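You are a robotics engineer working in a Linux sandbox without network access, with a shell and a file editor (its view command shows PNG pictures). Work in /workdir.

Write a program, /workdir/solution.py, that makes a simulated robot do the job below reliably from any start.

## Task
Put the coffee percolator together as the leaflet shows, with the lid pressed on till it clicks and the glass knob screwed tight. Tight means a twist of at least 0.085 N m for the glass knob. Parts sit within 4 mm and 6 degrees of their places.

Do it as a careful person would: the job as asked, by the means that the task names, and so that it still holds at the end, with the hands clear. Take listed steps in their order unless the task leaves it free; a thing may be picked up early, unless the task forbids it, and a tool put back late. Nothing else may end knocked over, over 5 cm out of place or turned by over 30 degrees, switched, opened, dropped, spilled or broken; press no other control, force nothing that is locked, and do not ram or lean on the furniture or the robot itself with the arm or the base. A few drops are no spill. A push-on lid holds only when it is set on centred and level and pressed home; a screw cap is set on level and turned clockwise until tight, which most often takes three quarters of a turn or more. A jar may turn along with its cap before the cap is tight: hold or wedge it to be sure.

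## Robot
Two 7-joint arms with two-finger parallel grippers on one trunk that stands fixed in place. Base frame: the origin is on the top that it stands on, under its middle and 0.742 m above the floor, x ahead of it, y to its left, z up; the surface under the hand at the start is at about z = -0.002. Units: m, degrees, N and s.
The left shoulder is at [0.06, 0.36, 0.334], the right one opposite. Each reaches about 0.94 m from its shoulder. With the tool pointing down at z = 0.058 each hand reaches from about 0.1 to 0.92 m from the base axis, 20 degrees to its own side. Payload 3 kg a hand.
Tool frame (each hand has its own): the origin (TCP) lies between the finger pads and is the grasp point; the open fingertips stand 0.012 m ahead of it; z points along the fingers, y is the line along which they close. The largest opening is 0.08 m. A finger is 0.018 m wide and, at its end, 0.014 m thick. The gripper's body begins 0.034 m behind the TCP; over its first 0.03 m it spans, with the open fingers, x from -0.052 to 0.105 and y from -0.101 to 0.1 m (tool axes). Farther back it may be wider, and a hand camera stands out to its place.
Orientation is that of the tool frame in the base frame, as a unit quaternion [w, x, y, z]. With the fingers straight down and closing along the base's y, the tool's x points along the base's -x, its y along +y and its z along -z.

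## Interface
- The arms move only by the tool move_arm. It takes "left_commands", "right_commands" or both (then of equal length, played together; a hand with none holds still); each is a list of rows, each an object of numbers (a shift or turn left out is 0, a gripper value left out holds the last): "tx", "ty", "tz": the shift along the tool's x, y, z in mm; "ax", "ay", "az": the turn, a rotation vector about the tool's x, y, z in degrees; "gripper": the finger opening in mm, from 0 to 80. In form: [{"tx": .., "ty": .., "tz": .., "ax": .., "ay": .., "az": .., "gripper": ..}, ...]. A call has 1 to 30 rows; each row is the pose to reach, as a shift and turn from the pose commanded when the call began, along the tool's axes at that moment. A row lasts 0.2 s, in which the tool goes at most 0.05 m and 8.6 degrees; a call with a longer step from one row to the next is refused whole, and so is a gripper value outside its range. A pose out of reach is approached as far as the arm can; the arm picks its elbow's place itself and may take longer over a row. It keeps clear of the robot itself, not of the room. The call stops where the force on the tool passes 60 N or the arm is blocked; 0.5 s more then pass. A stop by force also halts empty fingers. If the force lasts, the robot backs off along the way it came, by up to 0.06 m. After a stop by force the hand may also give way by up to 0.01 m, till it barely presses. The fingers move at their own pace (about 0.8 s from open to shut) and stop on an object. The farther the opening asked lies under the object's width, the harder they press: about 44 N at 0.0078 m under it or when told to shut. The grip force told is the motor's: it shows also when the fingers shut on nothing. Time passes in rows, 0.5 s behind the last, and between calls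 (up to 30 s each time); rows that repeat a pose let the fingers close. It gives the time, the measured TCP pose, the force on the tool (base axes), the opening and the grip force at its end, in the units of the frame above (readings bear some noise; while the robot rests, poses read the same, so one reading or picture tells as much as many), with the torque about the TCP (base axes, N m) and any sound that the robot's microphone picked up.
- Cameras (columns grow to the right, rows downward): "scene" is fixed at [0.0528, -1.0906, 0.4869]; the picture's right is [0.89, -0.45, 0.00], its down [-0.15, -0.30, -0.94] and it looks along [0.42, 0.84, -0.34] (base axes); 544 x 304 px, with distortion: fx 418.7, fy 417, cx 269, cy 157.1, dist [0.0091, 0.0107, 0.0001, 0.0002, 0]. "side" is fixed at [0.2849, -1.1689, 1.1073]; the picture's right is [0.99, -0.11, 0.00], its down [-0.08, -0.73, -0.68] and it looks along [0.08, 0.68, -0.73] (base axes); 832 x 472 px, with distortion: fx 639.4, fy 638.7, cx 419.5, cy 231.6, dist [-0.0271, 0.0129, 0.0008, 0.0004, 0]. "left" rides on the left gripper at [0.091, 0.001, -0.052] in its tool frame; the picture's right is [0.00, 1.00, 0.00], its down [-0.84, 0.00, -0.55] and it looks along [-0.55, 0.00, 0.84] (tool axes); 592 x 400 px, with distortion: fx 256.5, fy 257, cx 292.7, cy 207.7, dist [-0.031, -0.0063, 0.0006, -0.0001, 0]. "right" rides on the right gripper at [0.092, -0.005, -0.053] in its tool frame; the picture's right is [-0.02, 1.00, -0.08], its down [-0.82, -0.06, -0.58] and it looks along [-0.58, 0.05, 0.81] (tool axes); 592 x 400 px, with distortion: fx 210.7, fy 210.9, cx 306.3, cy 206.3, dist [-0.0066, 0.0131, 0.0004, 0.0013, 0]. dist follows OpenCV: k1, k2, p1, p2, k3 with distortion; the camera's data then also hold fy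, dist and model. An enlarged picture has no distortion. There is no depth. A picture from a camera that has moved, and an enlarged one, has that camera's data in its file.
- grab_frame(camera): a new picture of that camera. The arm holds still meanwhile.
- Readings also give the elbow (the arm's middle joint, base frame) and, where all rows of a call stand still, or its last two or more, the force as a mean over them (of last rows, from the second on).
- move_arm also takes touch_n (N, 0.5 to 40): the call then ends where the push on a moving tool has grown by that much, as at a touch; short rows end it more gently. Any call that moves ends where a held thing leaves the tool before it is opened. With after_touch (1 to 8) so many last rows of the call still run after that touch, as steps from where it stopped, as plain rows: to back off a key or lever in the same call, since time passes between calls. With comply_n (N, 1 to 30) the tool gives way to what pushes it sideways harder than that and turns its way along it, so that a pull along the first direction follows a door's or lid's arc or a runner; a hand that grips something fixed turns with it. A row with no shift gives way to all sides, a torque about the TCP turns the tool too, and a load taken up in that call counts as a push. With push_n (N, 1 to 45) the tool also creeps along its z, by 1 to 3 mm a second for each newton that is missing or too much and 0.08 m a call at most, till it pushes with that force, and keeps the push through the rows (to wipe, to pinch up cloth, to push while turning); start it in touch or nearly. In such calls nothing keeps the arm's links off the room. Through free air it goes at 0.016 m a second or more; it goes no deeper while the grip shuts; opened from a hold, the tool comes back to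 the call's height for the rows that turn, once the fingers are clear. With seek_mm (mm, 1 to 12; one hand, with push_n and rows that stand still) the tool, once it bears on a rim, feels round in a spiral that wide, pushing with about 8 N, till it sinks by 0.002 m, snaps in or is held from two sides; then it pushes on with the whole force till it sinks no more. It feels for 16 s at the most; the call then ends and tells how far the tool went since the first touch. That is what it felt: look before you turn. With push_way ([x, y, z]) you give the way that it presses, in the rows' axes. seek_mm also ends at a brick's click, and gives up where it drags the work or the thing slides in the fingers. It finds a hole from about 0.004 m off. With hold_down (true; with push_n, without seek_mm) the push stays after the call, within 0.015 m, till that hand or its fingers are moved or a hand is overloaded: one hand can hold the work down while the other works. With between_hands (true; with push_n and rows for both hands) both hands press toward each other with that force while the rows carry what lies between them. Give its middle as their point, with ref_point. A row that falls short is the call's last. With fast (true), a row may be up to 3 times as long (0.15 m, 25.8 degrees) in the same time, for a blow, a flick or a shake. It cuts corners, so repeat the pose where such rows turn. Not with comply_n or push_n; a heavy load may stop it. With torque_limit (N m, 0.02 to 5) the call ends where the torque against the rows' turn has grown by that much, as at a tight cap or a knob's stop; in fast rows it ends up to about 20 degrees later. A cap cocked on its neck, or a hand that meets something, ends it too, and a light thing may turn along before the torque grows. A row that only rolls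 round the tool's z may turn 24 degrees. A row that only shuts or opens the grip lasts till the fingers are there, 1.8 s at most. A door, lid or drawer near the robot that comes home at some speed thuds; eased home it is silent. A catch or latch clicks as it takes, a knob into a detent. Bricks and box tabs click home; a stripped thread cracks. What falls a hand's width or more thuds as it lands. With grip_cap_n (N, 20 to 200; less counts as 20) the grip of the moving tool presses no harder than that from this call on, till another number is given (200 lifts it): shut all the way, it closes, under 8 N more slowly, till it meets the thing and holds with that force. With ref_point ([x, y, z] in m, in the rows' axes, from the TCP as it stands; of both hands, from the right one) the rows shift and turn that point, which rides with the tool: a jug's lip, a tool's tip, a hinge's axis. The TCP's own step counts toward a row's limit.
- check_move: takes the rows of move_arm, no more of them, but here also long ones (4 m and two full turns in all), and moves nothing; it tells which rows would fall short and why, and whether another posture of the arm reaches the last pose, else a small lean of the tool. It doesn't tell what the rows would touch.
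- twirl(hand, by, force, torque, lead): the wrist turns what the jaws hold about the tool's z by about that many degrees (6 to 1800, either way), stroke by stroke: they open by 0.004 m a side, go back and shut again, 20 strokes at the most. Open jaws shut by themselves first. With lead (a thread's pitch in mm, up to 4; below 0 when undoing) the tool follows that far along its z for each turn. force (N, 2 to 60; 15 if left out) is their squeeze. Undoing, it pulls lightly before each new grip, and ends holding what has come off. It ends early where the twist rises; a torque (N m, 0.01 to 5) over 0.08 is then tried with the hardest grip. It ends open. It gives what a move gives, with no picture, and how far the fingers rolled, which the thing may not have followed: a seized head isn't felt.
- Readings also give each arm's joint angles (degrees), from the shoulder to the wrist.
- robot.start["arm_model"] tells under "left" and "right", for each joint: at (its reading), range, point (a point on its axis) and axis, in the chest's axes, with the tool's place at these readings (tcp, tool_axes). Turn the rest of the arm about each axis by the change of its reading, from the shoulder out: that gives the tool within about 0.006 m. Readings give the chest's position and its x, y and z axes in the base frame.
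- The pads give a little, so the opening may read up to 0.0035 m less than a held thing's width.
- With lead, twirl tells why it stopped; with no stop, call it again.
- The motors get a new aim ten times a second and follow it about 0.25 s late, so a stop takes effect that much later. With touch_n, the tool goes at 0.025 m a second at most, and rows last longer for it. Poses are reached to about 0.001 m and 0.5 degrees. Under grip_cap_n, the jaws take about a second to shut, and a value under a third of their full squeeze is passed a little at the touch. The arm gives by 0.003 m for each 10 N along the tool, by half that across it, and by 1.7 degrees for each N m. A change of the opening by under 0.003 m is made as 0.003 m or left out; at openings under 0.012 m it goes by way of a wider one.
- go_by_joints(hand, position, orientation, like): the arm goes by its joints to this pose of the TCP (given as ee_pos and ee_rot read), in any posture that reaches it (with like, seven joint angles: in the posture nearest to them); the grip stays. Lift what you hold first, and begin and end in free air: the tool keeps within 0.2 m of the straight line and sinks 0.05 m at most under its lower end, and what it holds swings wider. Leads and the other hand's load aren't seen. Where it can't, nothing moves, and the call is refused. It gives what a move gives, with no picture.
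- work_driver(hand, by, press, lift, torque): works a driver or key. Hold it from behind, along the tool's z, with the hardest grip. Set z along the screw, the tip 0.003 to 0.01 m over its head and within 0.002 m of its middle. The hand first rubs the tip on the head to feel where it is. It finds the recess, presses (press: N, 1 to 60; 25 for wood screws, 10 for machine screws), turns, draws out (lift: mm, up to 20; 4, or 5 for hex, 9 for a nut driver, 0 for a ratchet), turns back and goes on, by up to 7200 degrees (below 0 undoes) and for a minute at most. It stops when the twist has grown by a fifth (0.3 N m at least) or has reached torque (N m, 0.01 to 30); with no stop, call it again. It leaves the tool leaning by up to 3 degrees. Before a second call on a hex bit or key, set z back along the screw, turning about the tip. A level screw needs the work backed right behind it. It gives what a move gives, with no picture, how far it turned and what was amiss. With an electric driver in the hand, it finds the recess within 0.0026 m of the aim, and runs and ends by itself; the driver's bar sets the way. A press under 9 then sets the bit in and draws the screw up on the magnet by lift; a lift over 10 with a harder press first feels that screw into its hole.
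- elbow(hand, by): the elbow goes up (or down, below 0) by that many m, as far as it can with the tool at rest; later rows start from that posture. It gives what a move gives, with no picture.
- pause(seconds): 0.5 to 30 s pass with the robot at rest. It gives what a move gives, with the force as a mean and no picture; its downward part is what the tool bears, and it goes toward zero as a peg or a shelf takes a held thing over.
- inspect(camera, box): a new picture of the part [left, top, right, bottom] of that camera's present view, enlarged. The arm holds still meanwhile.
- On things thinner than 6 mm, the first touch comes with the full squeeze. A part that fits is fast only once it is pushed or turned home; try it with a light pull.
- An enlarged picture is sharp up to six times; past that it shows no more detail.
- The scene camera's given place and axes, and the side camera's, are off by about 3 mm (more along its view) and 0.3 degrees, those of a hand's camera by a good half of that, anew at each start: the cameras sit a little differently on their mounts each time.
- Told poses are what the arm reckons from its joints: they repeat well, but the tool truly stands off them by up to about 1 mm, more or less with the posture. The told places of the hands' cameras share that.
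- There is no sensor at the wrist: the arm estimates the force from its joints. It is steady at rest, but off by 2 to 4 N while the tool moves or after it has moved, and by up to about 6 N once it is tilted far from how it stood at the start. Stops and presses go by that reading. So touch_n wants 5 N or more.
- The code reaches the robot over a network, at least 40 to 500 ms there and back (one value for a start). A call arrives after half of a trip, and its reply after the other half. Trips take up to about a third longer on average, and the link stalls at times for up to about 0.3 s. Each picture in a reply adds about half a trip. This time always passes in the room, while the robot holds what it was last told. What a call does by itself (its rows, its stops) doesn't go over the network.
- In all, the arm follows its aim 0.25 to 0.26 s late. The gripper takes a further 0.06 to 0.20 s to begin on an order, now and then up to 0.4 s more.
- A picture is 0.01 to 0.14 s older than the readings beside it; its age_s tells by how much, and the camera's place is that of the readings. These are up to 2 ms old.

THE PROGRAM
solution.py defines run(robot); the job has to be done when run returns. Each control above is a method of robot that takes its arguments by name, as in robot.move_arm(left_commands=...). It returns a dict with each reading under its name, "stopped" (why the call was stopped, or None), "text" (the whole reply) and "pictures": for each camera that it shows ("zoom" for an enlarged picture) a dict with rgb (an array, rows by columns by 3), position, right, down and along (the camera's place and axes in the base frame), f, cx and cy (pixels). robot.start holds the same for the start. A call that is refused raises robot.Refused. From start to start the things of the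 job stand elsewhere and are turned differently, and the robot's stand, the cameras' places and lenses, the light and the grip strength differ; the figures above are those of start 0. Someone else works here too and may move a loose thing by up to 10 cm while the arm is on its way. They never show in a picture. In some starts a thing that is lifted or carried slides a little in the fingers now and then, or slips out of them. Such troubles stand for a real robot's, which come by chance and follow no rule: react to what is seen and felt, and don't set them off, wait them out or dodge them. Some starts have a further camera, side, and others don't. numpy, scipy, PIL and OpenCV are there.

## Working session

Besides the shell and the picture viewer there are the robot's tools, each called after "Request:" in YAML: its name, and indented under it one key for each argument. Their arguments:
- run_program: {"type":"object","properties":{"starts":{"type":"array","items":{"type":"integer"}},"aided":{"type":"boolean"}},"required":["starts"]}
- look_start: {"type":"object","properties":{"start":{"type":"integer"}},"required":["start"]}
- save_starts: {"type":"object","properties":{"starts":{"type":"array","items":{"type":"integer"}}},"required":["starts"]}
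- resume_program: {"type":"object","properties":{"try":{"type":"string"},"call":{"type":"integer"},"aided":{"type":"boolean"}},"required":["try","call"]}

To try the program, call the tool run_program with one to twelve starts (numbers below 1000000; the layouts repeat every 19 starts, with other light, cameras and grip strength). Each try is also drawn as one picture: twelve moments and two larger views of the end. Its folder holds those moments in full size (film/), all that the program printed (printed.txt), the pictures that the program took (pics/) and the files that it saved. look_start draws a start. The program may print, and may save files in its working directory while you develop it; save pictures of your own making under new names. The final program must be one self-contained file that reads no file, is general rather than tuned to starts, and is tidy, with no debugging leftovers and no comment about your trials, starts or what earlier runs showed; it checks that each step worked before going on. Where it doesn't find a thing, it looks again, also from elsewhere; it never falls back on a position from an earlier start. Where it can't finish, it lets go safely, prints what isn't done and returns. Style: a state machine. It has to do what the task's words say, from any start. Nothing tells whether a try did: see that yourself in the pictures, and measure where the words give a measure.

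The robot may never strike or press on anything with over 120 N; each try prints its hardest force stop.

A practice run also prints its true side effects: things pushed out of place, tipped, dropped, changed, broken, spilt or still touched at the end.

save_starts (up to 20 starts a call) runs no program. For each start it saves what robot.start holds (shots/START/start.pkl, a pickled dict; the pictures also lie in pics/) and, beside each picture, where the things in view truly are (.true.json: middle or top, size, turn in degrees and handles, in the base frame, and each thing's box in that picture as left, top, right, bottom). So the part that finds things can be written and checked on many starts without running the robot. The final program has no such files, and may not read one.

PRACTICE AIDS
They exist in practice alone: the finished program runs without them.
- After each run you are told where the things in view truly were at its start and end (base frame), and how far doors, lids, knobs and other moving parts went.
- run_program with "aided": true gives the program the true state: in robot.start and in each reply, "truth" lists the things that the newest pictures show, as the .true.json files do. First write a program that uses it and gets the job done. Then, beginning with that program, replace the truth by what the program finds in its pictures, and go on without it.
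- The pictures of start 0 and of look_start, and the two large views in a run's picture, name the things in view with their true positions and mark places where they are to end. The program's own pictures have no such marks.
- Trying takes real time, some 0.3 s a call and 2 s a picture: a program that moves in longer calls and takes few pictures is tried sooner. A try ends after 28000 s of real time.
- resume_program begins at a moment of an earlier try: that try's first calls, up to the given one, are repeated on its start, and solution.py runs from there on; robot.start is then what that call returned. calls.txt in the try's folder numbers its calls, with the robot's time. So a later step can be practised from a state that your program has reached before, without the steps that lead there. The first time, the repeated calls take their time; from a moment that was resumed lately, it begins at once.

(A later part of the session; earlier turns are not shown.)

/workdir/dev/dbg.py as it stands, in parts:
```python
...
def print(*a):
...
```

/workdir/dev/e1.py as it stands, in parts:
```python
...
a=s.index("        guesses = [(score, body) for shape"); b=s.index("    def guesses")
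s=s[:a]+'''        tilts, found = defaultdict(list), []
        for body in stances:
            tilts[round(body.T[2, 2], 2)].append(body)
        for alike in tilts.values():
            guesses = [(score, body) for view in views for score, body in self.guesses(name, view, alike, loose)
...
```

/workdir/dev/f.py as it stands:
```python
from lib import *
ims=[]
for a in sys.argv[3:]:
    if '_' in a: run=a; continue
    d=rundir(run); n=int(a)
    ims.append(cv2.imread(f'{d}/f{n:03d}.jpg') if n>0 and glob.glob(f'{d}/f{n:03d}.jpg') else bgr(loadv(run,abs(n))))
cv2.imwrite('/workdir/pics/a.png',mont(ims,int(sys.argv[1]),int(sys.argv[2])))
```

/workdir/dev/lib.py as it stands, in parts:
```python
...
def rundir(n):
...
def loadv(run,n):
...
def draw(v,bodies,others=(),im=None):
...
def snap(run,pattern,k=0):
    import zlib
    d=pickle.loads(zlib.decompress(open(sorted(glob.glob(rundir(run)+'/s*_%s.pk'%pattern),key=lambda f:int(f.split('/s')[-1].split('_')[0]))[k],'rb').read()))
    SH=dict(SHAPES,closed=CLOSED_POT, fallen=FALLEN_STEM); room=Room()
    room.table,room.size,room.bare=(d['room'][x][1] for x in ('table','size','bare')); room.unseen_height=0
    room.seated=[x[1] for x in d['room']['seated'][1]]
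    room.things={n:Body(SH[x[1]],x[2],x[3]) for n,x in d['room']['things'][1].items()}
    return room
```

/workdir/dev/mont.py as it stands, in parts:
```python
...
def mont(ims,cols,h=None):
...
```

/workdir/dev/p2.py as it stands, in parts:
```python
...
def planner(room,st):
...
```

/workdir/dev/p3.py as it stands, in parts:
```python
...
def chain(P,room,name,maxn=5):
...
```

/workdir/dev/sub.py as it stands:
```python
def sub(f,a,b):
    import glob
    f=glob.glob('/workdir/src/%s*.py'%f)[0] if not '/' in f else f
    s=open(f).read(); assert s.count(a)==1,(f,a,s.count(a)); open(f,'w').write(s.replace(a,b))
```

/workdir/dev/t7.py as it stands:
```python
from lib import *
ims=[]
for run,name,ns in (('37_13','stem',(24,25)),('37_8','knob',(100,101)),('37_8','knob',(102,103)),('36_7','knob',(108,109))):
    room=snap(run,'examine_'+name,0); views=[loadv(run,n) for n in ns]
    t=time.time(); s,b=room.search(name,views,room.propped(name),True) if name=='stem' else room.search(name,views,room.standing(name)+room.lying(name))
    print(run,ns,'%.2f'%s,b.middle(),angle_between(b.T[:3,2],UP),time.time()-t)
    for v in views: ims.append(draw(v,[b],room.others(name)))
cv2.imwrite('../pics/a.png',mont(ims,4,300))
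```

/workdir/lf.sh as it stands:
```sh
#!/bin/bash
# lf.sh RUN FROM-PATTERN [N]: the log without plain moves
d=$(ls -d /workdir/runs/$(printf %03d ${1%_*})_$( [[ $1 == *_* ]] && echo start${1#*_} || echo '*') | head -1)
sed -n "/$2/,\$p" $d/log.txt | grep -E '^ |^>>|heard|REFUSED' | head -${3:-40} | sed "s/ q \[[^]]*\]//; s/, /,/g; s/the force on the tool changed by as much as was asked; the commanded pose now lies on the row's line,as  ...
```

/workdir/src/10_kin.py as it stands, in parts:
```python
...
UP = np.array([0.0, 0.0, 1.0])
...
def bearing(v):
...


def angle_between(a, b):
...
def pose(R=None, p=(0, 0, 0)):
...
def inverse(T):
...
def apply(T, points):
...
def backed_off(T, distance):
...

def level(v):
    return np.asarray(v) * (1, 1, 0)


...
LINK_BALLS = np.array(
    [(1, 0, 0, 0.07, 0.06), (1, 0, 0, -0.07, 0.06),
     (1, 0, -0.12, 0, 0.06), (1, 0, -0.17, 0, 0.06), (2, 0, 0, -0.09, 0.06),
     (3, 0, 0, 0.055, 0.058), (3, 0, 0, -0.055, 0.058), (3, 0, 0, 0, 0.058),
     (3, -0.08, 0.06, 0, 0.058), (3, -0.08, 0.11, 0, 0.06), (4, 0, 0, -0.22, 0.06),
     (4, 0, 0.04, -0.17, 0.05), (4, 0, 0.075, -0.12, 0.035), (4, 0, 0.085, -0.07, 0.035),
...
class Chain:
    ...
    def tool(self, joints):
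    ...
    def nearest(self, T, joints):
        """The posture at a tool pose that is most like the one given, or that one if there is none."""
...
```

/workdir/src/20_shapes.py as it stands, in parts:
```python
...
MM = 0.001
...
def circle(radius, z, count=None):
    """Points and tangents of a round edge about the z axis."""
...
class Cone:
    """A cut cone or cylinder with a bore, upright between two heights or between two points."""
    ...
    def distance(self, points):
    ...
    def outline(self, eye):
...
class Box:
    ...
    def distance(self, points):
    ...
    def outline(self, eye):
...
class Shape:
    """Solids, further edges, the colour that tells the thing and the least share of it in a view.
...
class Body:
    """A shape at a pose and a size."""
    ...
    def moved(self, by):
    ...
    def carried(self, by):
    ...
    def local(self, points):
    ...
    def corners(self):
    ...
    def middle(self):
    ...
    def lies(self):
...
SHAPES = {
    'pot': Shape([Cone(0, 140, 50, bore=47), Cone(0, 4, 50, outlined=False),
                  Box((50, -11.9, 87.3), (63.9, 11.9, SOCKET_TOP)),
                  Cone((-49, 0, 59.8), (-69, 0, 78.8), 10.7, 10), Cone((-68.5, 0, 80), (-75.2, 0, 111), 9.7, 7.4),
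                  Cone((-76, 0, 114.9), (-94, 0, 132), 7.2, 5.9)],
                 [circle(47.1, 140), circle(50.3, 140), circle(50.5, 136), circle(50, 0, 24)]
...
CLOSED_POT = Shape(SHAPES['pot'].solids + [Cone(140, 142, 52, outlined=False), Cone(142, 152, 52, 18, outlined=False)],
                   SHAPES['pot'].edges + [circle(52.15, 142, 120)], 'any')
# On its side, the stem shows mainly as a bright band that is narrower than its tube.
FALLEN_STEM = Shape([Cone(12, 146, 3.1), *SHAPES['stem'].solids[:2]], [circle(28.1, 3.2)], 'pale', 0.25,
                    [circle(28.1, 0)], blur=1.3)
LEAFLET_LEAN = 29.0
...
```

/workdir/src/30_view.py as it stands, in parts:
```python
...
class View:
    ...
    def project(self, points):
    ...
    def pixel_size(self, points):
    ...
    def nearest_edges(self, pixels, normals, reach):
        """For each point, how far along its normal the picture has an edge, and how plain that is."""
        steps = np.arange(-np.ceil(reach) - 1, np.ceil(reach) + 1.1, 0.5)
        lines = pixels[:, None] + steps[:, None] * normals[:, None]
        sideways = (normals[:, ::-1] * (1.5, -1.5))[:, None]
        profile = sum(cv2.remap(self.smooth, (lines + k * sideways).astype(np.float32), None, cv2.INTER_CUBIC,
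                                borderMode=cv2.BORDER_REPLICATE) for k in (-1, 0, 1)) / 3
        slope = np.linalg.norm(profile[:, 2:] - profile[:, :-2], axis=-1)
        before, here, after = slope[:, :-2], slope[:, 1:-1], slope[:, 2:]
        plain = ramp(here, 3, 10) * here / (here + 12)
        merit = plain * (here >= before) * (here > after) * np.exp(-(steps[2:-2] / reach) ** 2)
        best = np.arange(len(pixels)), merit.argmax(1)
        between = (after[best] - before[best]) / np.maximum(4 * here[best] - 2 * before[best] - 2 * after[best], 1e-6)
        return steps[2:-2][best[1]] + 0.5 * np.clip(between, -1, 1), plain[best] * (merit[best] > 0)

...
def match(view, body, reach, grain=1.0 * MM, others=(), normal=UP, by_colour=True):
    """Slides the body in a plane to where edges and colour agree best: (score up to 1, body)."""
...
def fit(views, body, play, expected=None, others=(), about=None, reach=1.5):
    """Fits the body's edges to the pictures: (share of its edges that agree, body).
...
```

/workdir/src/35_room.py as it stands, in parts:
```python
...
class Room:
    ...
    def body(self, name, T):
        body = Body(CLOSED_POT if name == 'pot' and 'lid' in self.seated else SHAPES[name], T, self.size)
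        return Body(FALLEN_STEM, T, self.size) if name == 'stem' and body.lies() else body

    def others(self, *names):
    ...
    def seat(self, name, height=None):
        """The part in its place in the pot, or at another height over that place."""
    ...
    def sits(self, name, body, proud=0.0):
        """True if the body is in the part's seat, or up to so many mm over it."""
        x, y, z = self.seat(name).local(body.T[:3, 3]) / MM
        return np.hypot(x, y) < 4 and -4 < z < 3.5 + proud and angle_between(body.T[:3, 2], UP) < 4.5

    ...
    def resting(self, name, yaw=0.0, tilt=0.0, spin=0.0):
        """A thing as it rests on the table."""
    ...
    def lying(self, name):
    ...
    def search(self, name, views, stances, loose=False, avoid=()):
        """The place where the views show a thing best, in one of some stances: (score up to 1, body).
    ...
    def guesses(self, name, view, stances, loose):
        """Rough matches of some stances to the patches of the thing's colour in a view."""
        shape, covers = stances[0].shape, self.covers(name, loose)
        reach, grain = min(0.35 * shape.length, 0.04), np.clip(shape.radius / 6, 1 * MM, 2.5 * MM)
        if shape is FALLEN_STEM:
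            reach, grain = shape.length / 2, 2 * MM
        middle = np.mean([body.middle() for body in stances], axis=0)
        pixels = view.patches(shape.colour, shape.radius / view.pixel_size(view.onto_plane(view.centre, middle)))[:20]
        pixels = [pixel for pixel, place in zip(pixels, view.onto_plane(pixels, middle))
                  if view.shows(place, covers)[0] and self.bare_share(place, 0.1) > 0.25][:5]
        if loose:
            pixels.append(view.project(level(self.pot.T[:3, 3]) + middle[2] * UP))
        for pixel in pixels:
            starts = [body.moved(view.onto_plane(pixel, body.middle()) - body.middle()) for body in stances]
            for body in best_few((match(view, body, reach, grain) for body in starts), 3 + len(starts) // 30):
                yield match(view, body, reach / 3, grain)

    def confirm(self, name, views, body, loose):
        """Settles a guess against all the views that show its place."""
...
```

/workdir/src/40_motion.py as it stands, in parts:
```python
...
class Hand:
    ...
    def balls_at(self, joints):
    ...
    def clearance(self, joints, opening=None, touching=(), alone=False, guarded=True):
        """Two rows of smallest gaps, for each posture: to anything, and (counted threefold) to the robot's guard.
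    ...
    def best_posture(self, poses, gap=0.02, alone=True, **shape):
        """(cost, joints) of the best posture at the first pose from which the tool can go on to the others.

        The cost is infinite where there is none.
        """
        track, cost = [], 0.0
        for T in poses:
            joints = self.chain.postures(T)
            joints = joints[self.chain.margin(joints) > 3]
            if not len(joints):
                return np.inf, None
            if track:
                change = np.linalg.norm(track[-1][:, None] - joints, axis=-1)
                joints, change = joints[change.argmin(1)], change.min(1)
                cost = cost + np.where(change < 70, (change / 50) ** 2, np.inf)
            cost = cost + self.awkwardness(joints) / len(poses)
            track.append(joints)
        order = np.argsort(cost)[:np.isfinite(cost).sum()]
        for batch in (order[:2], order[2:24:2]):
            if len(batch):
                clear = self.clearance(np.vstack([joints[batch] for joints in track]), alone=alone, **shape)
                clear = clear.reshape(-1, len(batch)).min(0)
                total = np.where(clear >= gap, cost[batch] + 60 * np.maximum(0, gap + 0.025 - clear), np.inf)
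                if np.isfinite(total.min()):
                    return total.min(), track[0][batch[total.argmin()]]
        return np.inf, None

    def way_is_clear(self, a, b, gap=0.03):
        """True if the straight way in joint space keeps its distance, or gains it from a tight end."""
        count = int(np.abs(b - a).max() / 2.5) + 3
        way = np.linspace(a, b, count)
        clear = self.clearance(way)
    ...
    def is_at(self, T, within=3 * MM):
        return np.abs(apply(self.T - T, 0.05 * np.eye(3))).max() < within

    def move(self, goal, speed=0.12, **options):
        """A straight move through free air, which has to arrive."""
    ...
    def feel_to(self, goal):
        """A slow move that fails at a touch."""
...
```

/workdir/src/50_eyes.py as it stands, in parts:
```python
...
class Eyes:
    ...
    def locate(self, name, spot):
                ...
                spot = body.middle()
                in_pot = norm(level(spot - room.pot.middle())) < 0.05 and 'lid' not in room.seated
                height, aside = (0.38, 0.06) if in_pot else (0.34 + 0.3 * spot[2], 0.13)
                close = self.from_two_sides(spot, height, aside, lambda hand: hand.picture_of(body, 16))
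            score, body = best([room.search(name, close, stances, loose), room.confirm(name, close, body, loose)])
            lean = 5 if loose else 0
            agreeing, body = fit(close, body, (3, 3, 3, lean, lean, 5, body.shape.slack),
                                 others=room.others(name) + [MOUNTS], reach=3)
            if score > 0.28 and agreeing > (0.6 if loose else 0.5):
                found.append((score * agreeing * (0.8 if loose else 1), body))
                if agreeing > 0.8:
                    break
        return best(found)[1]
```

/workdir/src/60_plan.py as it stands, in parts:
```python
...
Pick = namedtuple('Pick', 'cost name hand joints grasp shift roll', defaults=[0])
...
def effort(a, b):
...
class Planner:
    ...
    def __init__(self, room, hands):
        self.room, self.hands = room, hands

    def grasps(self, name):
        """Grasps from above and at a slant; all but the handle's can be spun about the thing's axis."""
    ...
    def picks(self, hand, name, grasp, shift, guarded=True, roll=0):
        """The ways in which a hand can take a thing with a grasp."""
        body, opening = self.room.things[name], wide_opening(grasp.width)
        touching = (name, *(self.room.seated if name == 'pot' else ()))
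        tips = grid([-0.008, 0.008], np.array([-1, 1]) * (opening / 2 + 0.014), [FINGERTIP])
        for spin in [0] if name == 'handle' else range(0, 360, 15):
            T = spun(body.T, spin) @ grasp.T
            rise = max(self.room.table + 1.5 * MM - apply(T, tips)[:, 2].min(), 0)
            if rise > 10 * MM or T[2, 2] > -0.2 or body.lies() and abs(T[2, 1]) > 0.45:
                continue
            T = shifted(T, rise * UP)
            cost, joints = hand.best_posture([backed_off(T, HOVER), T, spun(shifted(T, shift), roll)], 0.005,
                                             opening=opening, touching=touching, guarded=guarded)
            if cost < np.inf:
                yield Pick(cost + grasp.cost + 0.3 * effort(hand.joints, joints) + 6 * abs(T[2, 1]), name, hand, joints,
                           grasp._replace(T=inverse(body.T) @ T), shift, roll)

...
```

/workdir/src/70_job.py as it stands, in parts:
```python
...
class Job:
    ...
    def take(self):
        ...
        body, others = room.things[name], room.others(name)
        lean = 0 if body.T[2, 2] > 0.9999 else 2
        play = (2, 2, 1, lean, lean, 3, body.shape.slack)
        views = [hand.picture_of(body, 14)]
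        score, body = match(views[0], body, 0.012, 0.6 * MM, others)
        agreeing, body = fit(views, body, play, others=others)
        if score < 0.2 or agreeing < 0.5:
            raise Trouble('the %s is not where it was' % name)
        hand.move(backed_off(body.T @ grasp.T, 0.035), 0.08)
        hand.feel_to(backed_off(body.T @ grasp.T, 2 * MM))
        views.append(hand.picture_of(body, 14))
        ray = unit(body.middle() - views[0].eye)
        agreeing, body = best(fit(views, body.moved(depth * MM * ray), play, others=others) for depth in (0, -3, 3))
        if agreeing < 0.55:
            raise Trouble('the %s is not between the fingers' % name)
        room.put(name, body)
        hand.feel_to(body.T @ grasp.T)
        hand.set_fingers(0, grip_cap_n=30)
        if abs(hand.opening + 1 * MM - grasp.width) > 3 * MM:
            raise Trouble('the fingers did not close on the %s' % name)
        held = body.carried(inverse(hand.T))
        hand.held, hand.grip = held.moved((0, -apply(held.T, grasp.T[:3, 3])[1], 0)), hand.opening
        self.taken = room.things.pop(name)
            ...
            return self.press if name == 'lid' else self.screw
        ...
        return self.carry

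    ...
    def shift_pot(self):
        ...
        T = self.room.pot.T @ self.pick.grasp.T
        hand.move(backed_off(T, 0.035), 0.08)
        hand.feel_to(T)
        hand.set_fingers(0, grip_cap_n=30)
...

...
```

```bash
cd /workdir; grep -E "^(575|576) " runs/038_start13/log.txt | cut -c1-200; sed -n '/^599/,$p' runs/038_start13/log.txt | awk '/^[0-9]/{ if (match($0,/F \[[^]]*\]/)) {s=substr($0,RSTART+3,RLENGTH-4); split(s,a,","); if (a[1]^2+a[2]^2+a[3]^2>100) print substr($0,1,170)} } /^>>/{print substr($0,1,60)}' | head -24; cd dev; cat > p6.py <<'EOF'
from p2 import *
room=snap('38_13','take_handle',1); P=planner(room,13); h=P.hands[1]
l=[l for l in open(rundir('38_13')+'/log.txt') if l.startswith('575 ')][0]
q=np.array(eval(re.search(r'q (\[.*?\])',l)[1]),float); q+=0.5*np.sign(q)
B=h.balls_at(q); print(h.chain.tool(q)); b=room.things['block']; print(b.corners().min(0),b.corners().max(0))
d=b.distance(B[:,:3])-B[:,3]; t=B[:,2]-B[:,3]-room.table
for i in np.argsort(d)[:4]: print(i,LINK_BALLS[i],B[i],d[i])
for i in np.argsort(t)[:3]: print('t',i,LINK_BALLS[i],B[i],t[i])
ims=[draw(v,[b,room.things['handle']]) for v in (loadv('38_13',n) for n in (116,122,123))]
cv2.imwrite('../pics/a.png',mont(ims,3,400))
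EOF
python3 p6.py
```

```text
575 move r t 925.9 [0.2368, -0.3415, 0.06] F [2.9, -3.3, 23.7] Mz 0.08 op 0.0329 0.1 q [11, 5, -21, 168, 34, 50, 2]   
576 move r t 926.7 [0.2371, -0.3412, 0.0595] F [4.9, -5.8, 42.5] Mz 0.13 op 0.0329 0.1 q [11, 5, -21, 169, 35, 49, 2]   
623 move r t 1038.3 [0.2371, -0.3433, 0.0595] F [4.6, -6.7, 27.3] Mz 0.1 op 0.0318 0.1 q [-52, 5, 39, 169, 27, 46, 8]   
>> handle: the right hand did not arrive: stopped in row 1 (
691 move r t 1201.8 [0.2353, -0.3423, 0.0603] F [5.0, -6.0, 23.8] Mz -0.02 op 0.0321 0.1 q [86, 72, -76, 162, 77, 109, -28]   ['stops so far: 1, the hardest at 60 N']
692 move r t 1202.7 [0.2348, -0.3422, 0.0595] F [3.6, -7.2, 48.6] Mz -0.11 op 0.0321 0.0 q [87, 72, -75, 163, 78, 108, -28]   ['stops so far: 1, the hardest at 60 N']
>> handle: the right hand did not arrive: out of reach
736 move r t 1311.1 [0.2356, -0.3435, 0.0596] F [3.4, -5.8, 27.5] Mz -0.07 op 0.033 0.2 q [80, 48, -76, 164, 68, 86, -22]   ['stops so far: 1, the hardest at 60 N']
737 move r t 1311.9 [0.233, -0.3422, 0.059] F [0.9, -9.3, 53.8] Mz -0.33 op 0.033 0.2 q [81, 48, -76, 164, 69, 86, -22]   ['stops so far: 1, the hardest at 60 N']
>> handle: the right hand did not arrive: out of reach
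>> handle: test drop
>> handle: it slipped out of the fingers
>> handle: it does not seem to sit in its place
>> The percolator is put together.
[[-0.5005  0.7191 -0.482   0.2381]
 [ 0.5144  0.6949  0.5025 -0.3412]
 [ 0.6963  0.0036 -0.7177  0.0592]
 [ 0.      0.      0.      1.    ]]
[ 0.2938 -0.4227 -0.0016] [ 0.3303 -0.3534  0.0564]
41 [ 7.    -0.036  0.    -0.058  0.023] [ 0.2841 -0.3889  0.0758  0.023 ] -0.00044533670087345753
35 [ 7.      0.      0.0213 -0.053   0.021 ] [ 0.279  -0.3531  0.0973  0.021 ] 0.022597016153318095
36 [ 7.      0.      0.0425 -0.053   0.021 ] [ 0.2942 -0.3383  0.0974  0.021 ] 0.02333988946623364
34 [ 7.     0.     0.    -0.053  0.021] [ 0.2637 -0.3679  0.0972  0.021 ] 0.030146352596822888
t 41 [ 7.    -0.036  0.    -0.058  0.023] [ 0.2841 -0.3889  0.0758  0.023 ] 0.05434241101339151
t 30 [ 7.     0.    -0.085 -0.053  0.021] [ 0.2025 -0.4269  0.0969  0.021 ] 0.07751609386044946
t 31 [ 7.      0.     -0.0638 -0.053   0.021 ] [ 0.2178 -0.4122  0.097   0.021 ] 0.07759234405141986
```

View /workdir/pics/a.png

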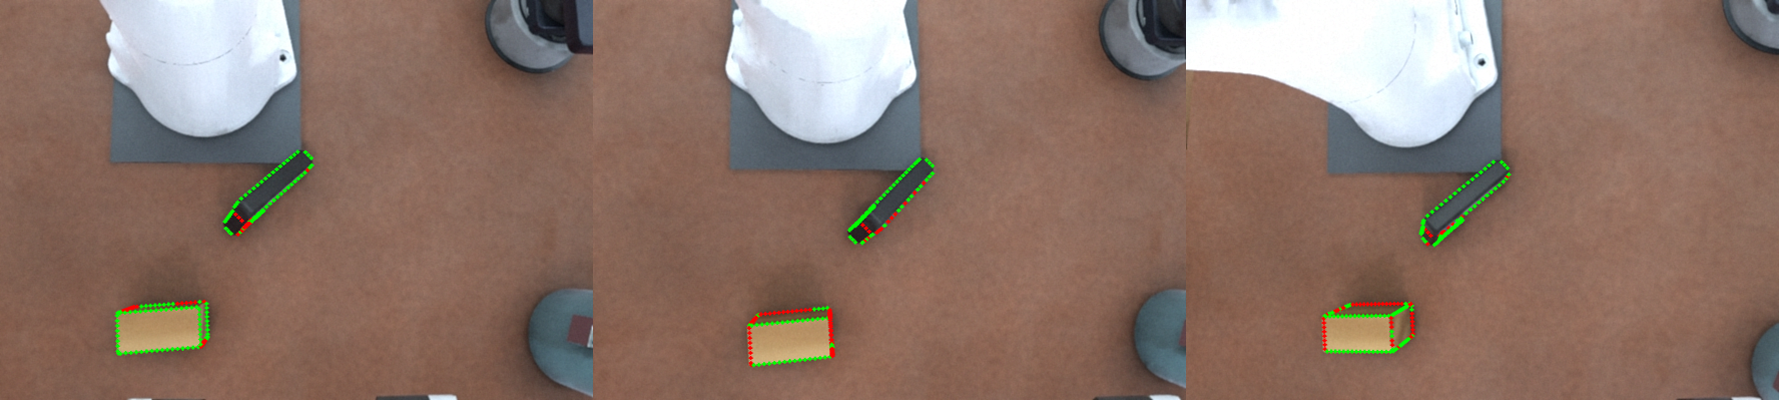

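```bash
cd /workdir; sed -n '/^737/,$p' runs/038_start13/log.txt | grep -E "grip_cap|left the tool|DROP|locate handle [(N]|seated|height|see_held|see_seat" | sed 's/ q \[[^]]*\]//; s/  */ /g' | cut -c1-150; echo; grep -E "^==|^>>|locate knob [(N]|see_held|screw|^seated" runs/039_start8/log.txt | grep -v "recover\|carry\|take" | sed 's/  */ /g' | cut -c1-110 | tr '\n' ';'
```

```text
 locate handle (array([ 184., -289., 31.]), 61) true ([0.19, -0.294, 0.018], 134.0, 61)
771 move r t 1396.9 [0.2163, -0.3214, 0.0309] F [5.0, -0.1, 1.0] Mz 0.22 op 0.0174 28.8 {'grip_cap_n': 30} ['stops so far: 1, the hardest at 60 N']
 DROP handle [ 272. -246. 230.] [21. 56. 50.]
 locate handle (array([ 304., -450., 8.]), 90) true ([0.318, -0.453, 0.008], 165.0, 90)
855 move r t 1595.7 [0.3006, -0.4631, 0.0134] F [-1.9, -0.7, 2.0] Mz 0.04 op 0.0213 31.3 {'grip_cap_n': 30} ['stops so far: 1, the hardest at 60 N']
 fit see_held handle v201 ag 0.98 at [ 375.5 -107.3 77.7] d [ 0.2 -0.2 0.4] tilt 0.2 yaw 29.5 s 0.970
 locate handle (array([ 400., -151., 9.]), 90) true ([0.387, -0.158, 0.008], 30.0, 90)
904 move r t 1689.2 [0.4011, -0.1822, 0.0137] F [3.7, 0.1, 0.9] Mz 0.27 op 0.0513 30.9 {'grip_cap_n': 30} ['stops so far: 1, the hardest at 60 N']
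 fit see_held handle v209 ag 0.92 at [ 349.4 -150.6 68.1] d [ 0.2 0.4 -0.3] tilt 0.1 yaw -119.8 s 0.961
 locate handle (array([ 350., -151., 47.]), 0) true ([0.358, -0.138, 0.048], -121.0, 0)
950 move l t 1780.6 [0.3609, -0.1328, 0.0924] F [-0.4, -0.4, -1.9] Mz -0.24 op 0.0174 28.2 {'grip_cap_n': 30} ['stops so far: 1, the hardest at 60 N']
951 move l t 1782.2 [0.3609, -0.1326, 0.1503] F [0.7, -0.6, -2.3] Mz -0.23 op 0.0 0.1 ['stops so far: 1, the hardest at 60 N', 'stopped in row 5 (left
 locate handle (array([ 369., -118., 30.]), 61) true ([0.373, -0.112, 0.018], -121.0, 61)
1012 move l t 1912.0 [0.3633, -0.1287, 0.0245] F [-1.6, -0.6, -0.1] Mz -0.09 op 0.0198 29.7 {'grip_cap_n': 30} ['stops so far: 1, the hardest at 60 N'
 fit see_held handle v241 ag 1.00 at [339.5 -91.3 120.8] d [ 0.2 0.3 -0. ] tilt 0.3 yaw -110.5 s 0.968
 fit see_seat closed v243 ag 0.82 at [336.7 15.5 -1. ] d [-0.2 0.1 0.2] tilt 0.0 yaw -110.0 s 0.966
 height handle 28.0
 fit see_seated handle v245 ag 0.94 at [311.7 -67.4 31.5] d [4.5 1. 5.5] tilt 2.5 yaw -108.5 s 0.961
 seated handle False true ([0.318, -0.055, 0.074], -107.0, 2)
 locate handle (array([314., -70., 73.]), 2) true ([0.318, -0.055, 0.074], -107.0, 2)
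seated 7 cpu 600

== examine knob call 412;>> the right hand did not arrive: out of reach;>> the right hand did not arrive: out of reach;>> the right hand did not arrive: out of reach;>> the right hand did not arrive: out of reach; locate knob (array([ 238., -479., 9.]), 157) true ([0.238, -0.478, 0.008], 173.0, 157);== approach knob call 444;== examine knob call 446; locate knob (array([ 238., -477., 9.]), 157) true ([0.237, -0.477, 0.008], 173.0, 157);== approach knob call 461;== survey knob call 463;== examine knob call 494; locate knob (array([ 237., -474., 10.]), 157) true ([0.236, -0.474, 0.008], 173.0, 157);== approach knob call 509;== set_down knob call 521; fit see_held knob v133 ag 0.32 at [438. -7.3 79.6] d [ 0.1 -0.1 0.1] tilt 0.2 yaw -63.8 s 0.955; fit see_held knob v133 ag 0.40 at [443.1 -5. 71.8] d [ 0.4 -0.5 0.6] tilt 0.8 yaw -51.5 s 0.953; fit see_held knob v133 ag 0.41 at [439.7 -6.2 73.7] d [0.3 0.1 0.4] tilt 0.1 yaw -52.3 s 0.938;>> it does not sit well in the fingers;== examine knob call 537; locate knob None true ([0.452, 0.002, 0.007], 116.0, 93); locate knob (array([ 245., -126., 146.]), 29) true ([0.452, 0.002, 0.007], 116.0, 93);== approach knob call 585;== shift_pot knob call 591;== examine knob call 598; locate knob (array([451., 1., 7.]), 94) true ([0.452, 0.002, 0.007], 116.0, 93);== approach knob call 630;== insert knob call 645; fit see_held knob v159 ag 0.68 at [ 317. -128.3 191.9] d [-0.5 0.5 0.1] tilt 0.3 yaw -127.9 s 0.962; fit see_held knob v159 ag 0.71 at [ 311.8 -132.2 194.1] d [-0.9 0.2 1.3] tilt 1.9 yaw -128.0 s 0.942;== screw knob call 651;== examine knob call 654; locate knob (array([ 251., -203., 162.]), 5) true ([0.252, -0.205, 0.165], -49.0, 0);== approach knob call 679;== screw knob call 693; screw 132 0.02 12.0 166.5; screw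 149 0.1 13.3 167.6; screw 156 0.08 14.8 167.5; screw 163 -0.06 16.3 167.0; screw 198 -0.02 16.3 166.9; screw 235 0.03 16.3 167.3; screw 249 -0.08 16.3 167.3; screw 307 0.08 16.3 167.5; screw 314 0.04 17.8 167.2; screw 331 0.04 17.8 166.2; screw 366 -0.05 17.8 166.6; screw 442 0.06 17.8 166.2; screw 477 0.0 17.8 166.8; screw 569 0.02 17.8 166.4; screw 596 0.15 17.8 167.6; screw 604 0.09 19.3 167.1; screw 611 0.03 20.8 167.5; screw 630 0.25 20.8 167.3; screw 637 0.1 22.3 167.7; screw 644 0.2 23.8 167.1;== verify knob call 844;== accept knob call 857;== approach handle call 857;== shift_pot handle call 860;== examine handle call 867;== approach handle call 884;== shift_pot handle call 889;== examine handle call 896;== approach handle call 913;== insert handle call 927; fit see_held handle v188 ag 1.00 at [223.1 -89.4 112.2] d [-0.6 1.5 -0.8] tilt 1.0 yaw 120.9 s 0.963;== verify handle call 934;== accept handle call 941;== finish None call 941;>> The percolator is put together.;seated 7 cpu 326;
```

```bash
cd /workdir; W=110 ./lf.sh 39_8 "examine knob call 537" 22; cd dev; python3 f.py 5 240 39_8 133 -135 -137 138 148
```

```text
 see_pot closed v134 ag 0.99 at [245.2 -126.5 -8.4] d [-0. 0.1 0.1] yaw -87.5 s 0.960
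 search knob v135..136 109 score 0.41 (([451., 2., 9.]),'tilt 157 yaw -135') cpu 4
 search knob v137..138 109 score 0.23 (([449., 3., 5.]),'tilt 0 yaw -0') cpu 4
 locate knob v138 ag 0.42 at [450.7 2.1 -4.8] d [1.9 -0.4 4.1] yaw -0.2 s 0.953
 search knob v135..136 84 score 0.49 (([450., 2., 13.]),'tilt 3 yaw -88') cpu 5
 search knob v137..138 84 score 0.30 (([451., 2., 6.]),'tilt 44 yaw -50') cpu 4
 locate knob v138 ag 0.52 at [440.7 0.7 -3.7] d [-0.3 -0.1 -0.1] tilt 0.7 yaw -85.3 s 0.969
 locate knob None true ([0.452,0.002,0.007],116.0,93)
 search knob v139..140 109 score 0.61 (([450., 1., 8.]),'tilt 94 yaw -157') cpu 2
 search knob v141..142 109 score 0.30 (([452., 2., 9.]),'tilt 157 yaw 103') cpu 4
 locate knob v142 ag 0.39 at [450.9 6.7 19.5] d [-0.1 -0.5 -2.3] tilt 1.3 yaw 99.3 s 0.974
 search knob v139..140 56 score 0.62 (([245.,-126., 149.]),'tilt 24 yaw -76') cpu 5
 search knob v143..144 56 score 0.28 (([242.,-124., 153.]),'tilt 4 yaw -87') cpu 4
 locate knob v144 ag 0.60 at [239. -122.4 133.2] d [-0.2 -0.2 -0.4] tilt 1.1 yaw -99.0 s 0.971
 search knob v139..140 84 score 0.54 (([446., -2., 16.]),'tilt 30 yaw -98') cpu 3
 search knob v145..146 84 score 0.32 (([451., 2., 8.]),'tilt 16 yaw -82') cpu 4
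 locate knob v146 ag 0.48 at [448.9 5.9 -5.4] d [-0.1 0. 0.] tilt 0.5 yaw -87.1 s 0.956
 locate knob (([245.,-126., 146.]),29) true ([0.452,0.002,0.007],116.0,93)
 see_pot closed v147 ag 1.00 at [245.6 -126.8 -8.] d [0.1 0.1 0.3] yaw -87.2 s 0.960
 see_pot closed v148 ag 1.00 at [253.2 -205.7 -8.2] d [0. 0.1 -0.2] yaw -87.3 s 0.960
 search knob v149..150 109 score 0.44 (([451., 2., 5.]),'tilt 0 yaw -0') cpu 3
 search knob v151..152 109 score 0.35 (([451., 1., 8.]),'tilt 94 yaw 25') cpu 4
```

View /workdir/pics/a.png

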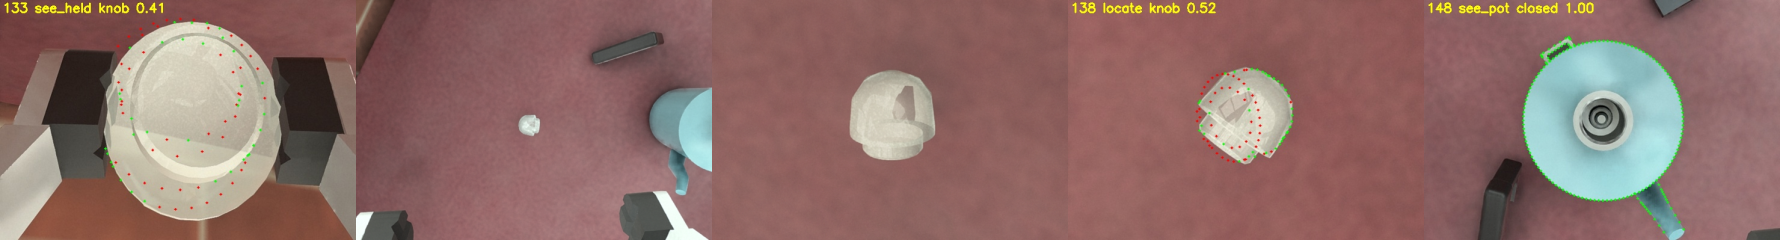

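```bash
cd /workdir/dev; cat > t8.py <<'EOF'
from lib import *
ims=[]; K=SHAPES['knob']
A=Shape(K.solids,[circle(12.5,0,20),circle(18.05,7)],'pale',ridges=K.ridges)
B=Shape(K.solids,[],'pale',ridges=K.ridges+[circle(12.5,0),circle(18.05,7)])
for run,ns,at,yaw in (('39_8',(137,138),(.4515,.0015),26),('39_8',(141,142),(.4515,.0015),26),('36_7',(108,109),(.264,-.391),-78),('36_7',(143,144),(.264,-.391),-78)):
    room=snap(run,'examine_knob',0); views=[loadv(run,n) for n in ns]
    b=room.resting('knob',yaw,93.5); b=b.moved(level(np.array((*at,0))-b.middle()))
    for sh in (K,A,B):
        s,c=room.confirm('knob',views,Body(sh,b.T,b.size),False); a,c=fit(views,c,(3,3,3,3,3,5,2),reach=3); print('%.2f %.2f'%(s,a),end=' | ')
    print(room.size,c.size,angle_between(c.T[:3,2],UP),c.corners()[:,2].min()-room.table)
    for v in views:
        p=v.project(c.middle()); r=int(0.023/v.pixel_size(c.middle()))
        ims.append(cv2.resize(cv2.getRectSubPix(draw(v,[c]),(2*r,2*r),tuple(map(float,p))),(400,400),interpolation=cv2.INTER_CUBIC))
cv2.imwrite('../pics/a.png',mont(ims,4,380))
EOF
python3 t8.py
```

```text
0.40 0.84 | 0.51 0.89 | 0.52 0.89 | 0.960166026319575 0.9726822437172657 92.0762728271907 -0.0010160355654801282
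0.36 0.71 | 0.55 0.89 | 0.61 0.89 | 0.960166026319575 0.9717704619181716 90.6294912403963 -0.0009561278967820108
0.24 0.77 | 0.26 0.77 | 0.38 0.84 | 0.9708842461203901 0.9603672163524328 92.58159034291573 -0.000510036401168935
0.37 0.73 | 0.46 0.80 | 0.51 0.82 | 0.9708842461203901 0.9694590406975948 90.07392497121931 0.0004835412304347586
```

View /workdir/pics/a.png

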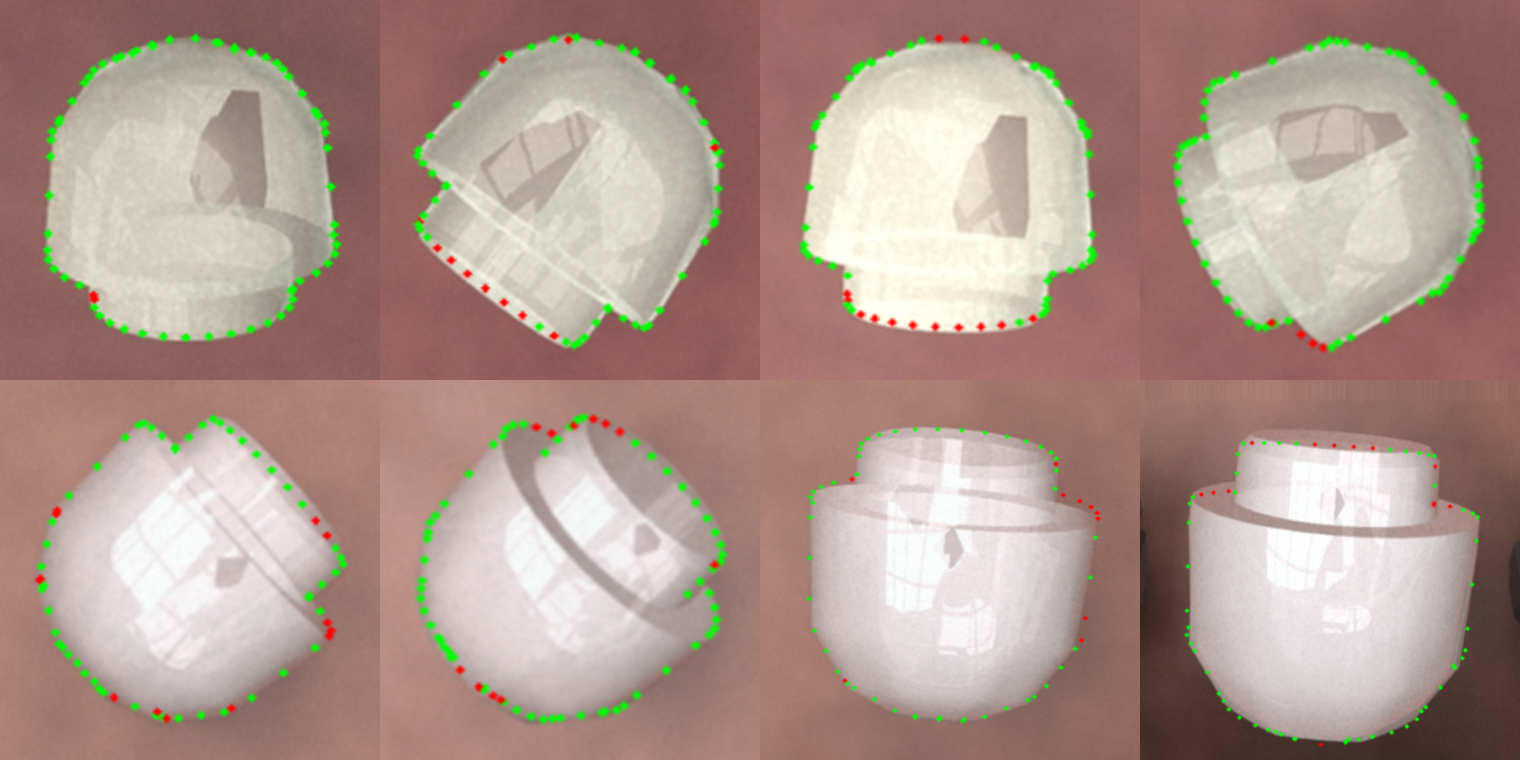

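```bash
cd /workdir/dev; cat > e1.py <<'EOF'
from sub import sub
sub('20', """# On its side, the stem shows mainly as a bright band that is narrower than its tube.
FALLEN_STEM = Shape([Cone(12, 146, 3.1), *SHAPES['stem'].solids[:2]], [circle(28.1, 3.2)], 'pale', 0.25,
                    [circle(28.1, 0)], blur=1.3)""", """# On their sides, the stem shows as a bright band that is narrower than its tube, and the knob only by its outline.
ON_ITS_SIDE = {
    'stem': Shape([Cone(12, 146, 3.1), *SHAPES['stem'].solids[:2]], [circle(28.1, 3.2)], 'pale', 0.25,
                  [circle(28.1, 0)], blur=1.3),
    'knob': Shape(SHAPES['knob'].solids, [], 'pale', ridges=SHAPES['knob'].ridges + [circle(12.5, 0), circle(18, 7)],
                  blur=0.7),
}""")
sub('35', """        body = Body(CLOSED_POT if name == 'pot' and 'lid' in self.seated else SHAPES[name], T, self.size)
        return Body(FALLEN_STEM, T, self.size) if name == 'stem' and body.lies() else body
""", """        if name in ON_ITS_SIDE and -0.8 < T[2, 2] < 0.5:
            return Body(ON_ITS_SIDE[name], T, self.size)
        return Body(CLOSED_POT if name == 'pot' and 'lid' in self.seated else SHAPES[name], T, self.size)
""")
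sub('35', "if shape is FALLEN_STEM:", "if shape is ON_ITS_SIDE['stem']:")
sub('35', "x, y, z = self.seat(name).local(body.T[:3, 3]) / MM", "x, y, z = (self.seat(name).local(body.middle()) - body.shape.middle) / MM")
sub('50', "if score > 0.28 and agreeing > (0.6 if loose else 0.5):", "if score > (0.32 if loose else 0.28) and agreeing > (0.62 if loose else 0.5):")
sub('10', '''def level(v):''', '''def between(a, b, share):
    step = inverse(a) @ b
    return a @ pose(Rotation.from_rotvec(Rotation.from_matrix(step[:3, :3]).as_rotvec() * share).as_matrix(),
                    step[:3, 3] * share)


def level(v):''')
sub('40', """                if np.isfinite(total.min()):
                    return total.min(), track[0][batch[total.argmin()]]
        return np.inf, None
""", """                if np.isfinite(total.min()):
                    chosen = [joints[batch[total.argmin()]] for joints in track]
                    passed = [self.chain.nearest(between(a, b, share), joints)
                              for a, b, joints in zip(poses, poses[1:], chosen) for share in (0.33, 0.67)]
                    if not passed or self.clearance(np.array(passed), alone=alone, **shape)[0].min() > gap - 1 * MM:
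                        return total.min(), chosen[0]
        return np.inf, None
""")
sub('30', """        between = (after""", """        peak = (after""")
sub('30', "np.clip(between, -1, 1)", "np.clip(peak, -1, 1)")
sub('60', """        self.room, self.hands = room, hands
""", """        self.room, self.hands = room, hands
        self.shunned = []              # tool poses at which a grip has failed
""")
sub('60', """                yield Pick(cost + grasp.cost + 0.3 * effort(hand.joints, joints) + 6 * abs(T[2, 1]), name, hand, joints,
                           grasp._replace(T=inverse(body.T) @ T), shift, roll)""",
"""                cost += grasp.cost + 0.3 * effort(hand.joints, joints) + 6 * abs(T[2, 1])
                cost += sum(4 * (offset(T, failed) < 0.01) for failed in self.shunned)
                yield Pick(cost, name, hand, joints, grasp._replace(T=inverse(body.T) @ T), shift, roll)""")
sub('10', '''def level(v):''', '''def offset(a, b):
    """How far apart two poses are, at 5 cm from their origins."""
    return np.abs(apply(a - b, 0.05 * np.eye(3))).max()


def level(v):''')
sub('40', "return np.abs(apply(self.T - T, 0.05 * np.eye(3))).max() < within", "return offset(self.T, T) < within")
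sub('70', """        hand.move(backed_off(body.T @ grasp.T, 0.035), 0.08)
""", """        self.planner.shunned.append(body.T @ grasp.T)
        hand.feel_to(backed_off(body.T @ grasp.T, 0.035))
""")
sub('70', """        held = body.carried(inverse(hand.T))
""", """        self.planner.shunned.pop()
        held = body.carried(inverse(hand.T))
""")
sub('70', """        hand.move(backed_off(T, 0.035), 0.08)
        hand.feel_to(T)""", """        hand.feel_to(backed_off(T, 0.035))
        hand.feel_to(T)""")
EOF
python3 e1.py; sed -i "s/fallen=FALLEN_STEM/**{'side_'+k:v for k,v in ON_ITS_SIDE.items()}/" m_job.py lib.py; sed -i "s/^for run,name,ns in .*/for run,name,ns in (('39_8','knob',(135,136)),('39_8','knob',(137,138)),('39_8','knob',(141,142)),('37_8','knob',(102,103)),('36_7','knob',(108,109)),('35_18','knob',(0,0)))[:5]:/" t7.py; python3 t7.py; python3 pl.py 0 1 2 3 4 5 6 7 8 9 10 11 12 13 14 15 16 17 18 | sed 's/ p0//g'
```

```text
39_8 (135, 136) 0.67 [0.45   0.0016 0.0086] 124.0 4.997990369796753
39_8 (137, 138) 0.42 [0.4507 0.0013 0.0086] 123.99999999999997 4.957409620285034
39_8 (141, 142) 0.62 [0.4511 0.0014 0.0078] 94.0 5.140714883804321
37_8 (102, 103) 0.60 [ 0.2218 -0.455   0.0089] 157.0 4.778275489807129
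36_7 (108, 109) 0.46 [ 0.2635 -0.3913  0.0153] 94.0 4.92418909072876
0 ste l1.9|spr l2.0|bas r3.7|spr r2.3|lid l1.0|kno l1.9|han r4.0 p15 x-20 t8
1 ste l10.2 p45|spr l5.1 p15|bas l5.8 p15|spr l4.6 p15|lid l4.9 p22|kno r1.8|TABLE han r0.9 x-21 t16
2 ste l2.2|spr l3.4|bas l3.4|spr l1.3|lid r4.0 p15|kno r1.8|han l6.0 p30 x-22 t11
3 ste l5.5 p15|spr l2.2|bas r5.4 p15|spr l1.7|lid l1.7|kno l3.2|han l4.3 p15 x-22 t12
4 ste l2.9|spr l2.7|TABLE bas r5.9 p30|spr r2.5|lid r5.6 p22|TABLE kno l3.0 p15|han l3.7 p15 x-20 t28
5 ste l2.0|spr l2.8|bas r2.4|spr l1.2|lid r2.0|kno l1.6|han l4.3 p22 x-22 t8
6 ste l2.5|spr l4.5 p15|bas l2.7|spr l1.7|lid l1.6|kno l4.2 p15|TABLE han r5.1 p60 x-21 t10
7 ste l2.4|spr r5.4 p15|bas l2.7|spr l1.8|lid l1.0|kno l6.0 p22|han r6.4 p15 x-21 t14
8 ste l2.7|spr l5.2 p15|bas l4.3|spr l1.0|lid l1.7|kno l9.4 p45|han l5.3 p15 x-21 t13
9 ste r1.9|spr r2.3|bas r4.5 p15|spr l1.8|lid l1.3|han l5.4 x0 t9
10 ste l2.1|spr r3.0|bas r5.0 p15|spr l1.1|lid l3.8|kno r3.5|TABLE han l4.5 p15 x-16 t10
11 ste r7.0 p22|spr l2.7|bas l2.8|spr l1.7|lid l1.3|kno l3.1|han r6.7 p45 x-22 t10
12 ste r2.5|spr r3.0|bas r2.3|spr r5.3 p15|lid r1.1|kno l2.9|TABLE han l4.5 p15 x0 t14
13 ste r5.3 p15|spr l2.4|bas r3.0|spr l1.1|lid l1.4|kno l1.7|TABLE han l4.6 p30 x-15 t9
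14 ste l1.6|spr r2.4|bas l2.5|spr l1.1|lid r0.8|kno r1.5|han r7.8 p45 x-22 t7
15 ste l2.3|spr l2.4|bas l2.5|spr r2.0|lid r1.9|kno l1.8|han l6.4 p15 x-21 t11
16 ste r2.3|spring ROOM pot l0.4 0.025|bas r3.5|spr l0.8|lid l1.3|kno l1.6|han r4.8 p30 x-21 t37
17 ste r1.9|spr l2.4|bas r2.2|spr l1.2|lid r0.9|kno r1.4|han r6.4 p22 x-21 t12
18 ste l1.9|spr l2.2|bas l6.5 p22|spr l1.6|lid r1.7|kno l1.9|han l4.1 p22 x-21 t9
```

```bash
cd /workdir/dev; cat > t9.py <<'EOF'
from lib import *
room=snap('39_8','examine_knob',0)
for n in (137,138,141,142):
  view=loadv('39_8',n); st=room.lying('knob')[:36]
  for g in (0.0025,0.0015,0.001):
    r=sorted((match(view,b.moved(level(np.array((.451,.001,0))-b.middle())),0.012,g) for b in st),key=lambda e:-e[0])[:8]
    print(n,g,[(round(s,2),round(bearing(b.T[:3,2]))) for s,b in r])
EOF
python3 t9.py
```

```text
137 0.0025 [(0.69, -10), (0.69, -160), (0.68, 160), (0.68, 30), (0.68, 0), (0.67, -20), (0.67, 20), (0.67, -150)]
137 0.0015 [(0.7, 30), (0.68, 20), (0.67, 160), (0.66, 170), (0.65, 0), (0.65, -160), (0.65, -150), (0.64, 180)]
137 0.001 [(0.67, 30), (0.67, 20), (0.63, 160), (0.61, -160), (0.6, -150), (0.6, 170), (0.6, 0), (0.59, 180)]
138 0.0025 [(0.62, -70), (0.62, 130), (0.61, -80), (0.6, 120), (0.6, 100), (0.6, -60), (0.6, -100), (0.6, 110)]
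138 0.0015 [(0.58, 30), (0.58, 130), (0.58, -80), (0.56, -70), (0.56, -110), (0.55, 120), (0.55, -100), (0.54, 100)]
138 0.001 [(0.54, 130), (0.54, 30), (0.53, -80), (0.51, 100), (0.5, -70), (0.48, 60), (0.48, 120), (0.48, -110)]
141 0.0025 [(0.69, 20), (0.67, 120), (0.66, 130), (0.64, 160), (0.63, -80), (0.62, -160), (0.62, 30), (0.62, -70)]
141 0.0015 [(0.68, 20), (0.66, 30), (0.65, 130), (0.62, 160), (0.61, -80), (0.6, -50), (0.6, -160), (0.59, -70)]
141 0.001 [(0.64, 20), (0.59, 30), (0.58, 130), (0.57, 160), (0.56, -80), (0.54, -70), (0.53, -160), (0.52, 120)]
142 0.0025 [(0.69, -150), (0.68, -110), (0.68, 60), (0.67, -80), (0.67, -120), (0.67, 100), (0.66, 90), (0.66, 30)]
142 0.0015 [(0.68, -80), (0.68, -150), (0.67, -110), (0.66, 30), (0.66, -120), (0.64, 60), (0.64, -100), (0.64, 120)]
142 0.001 [(0.64, -80), (0.64, 30), (0.61, -120), (0.61, -150), (0.6, 20), (0.6, -110), (0.6, 60), (0.6, 70)]
```

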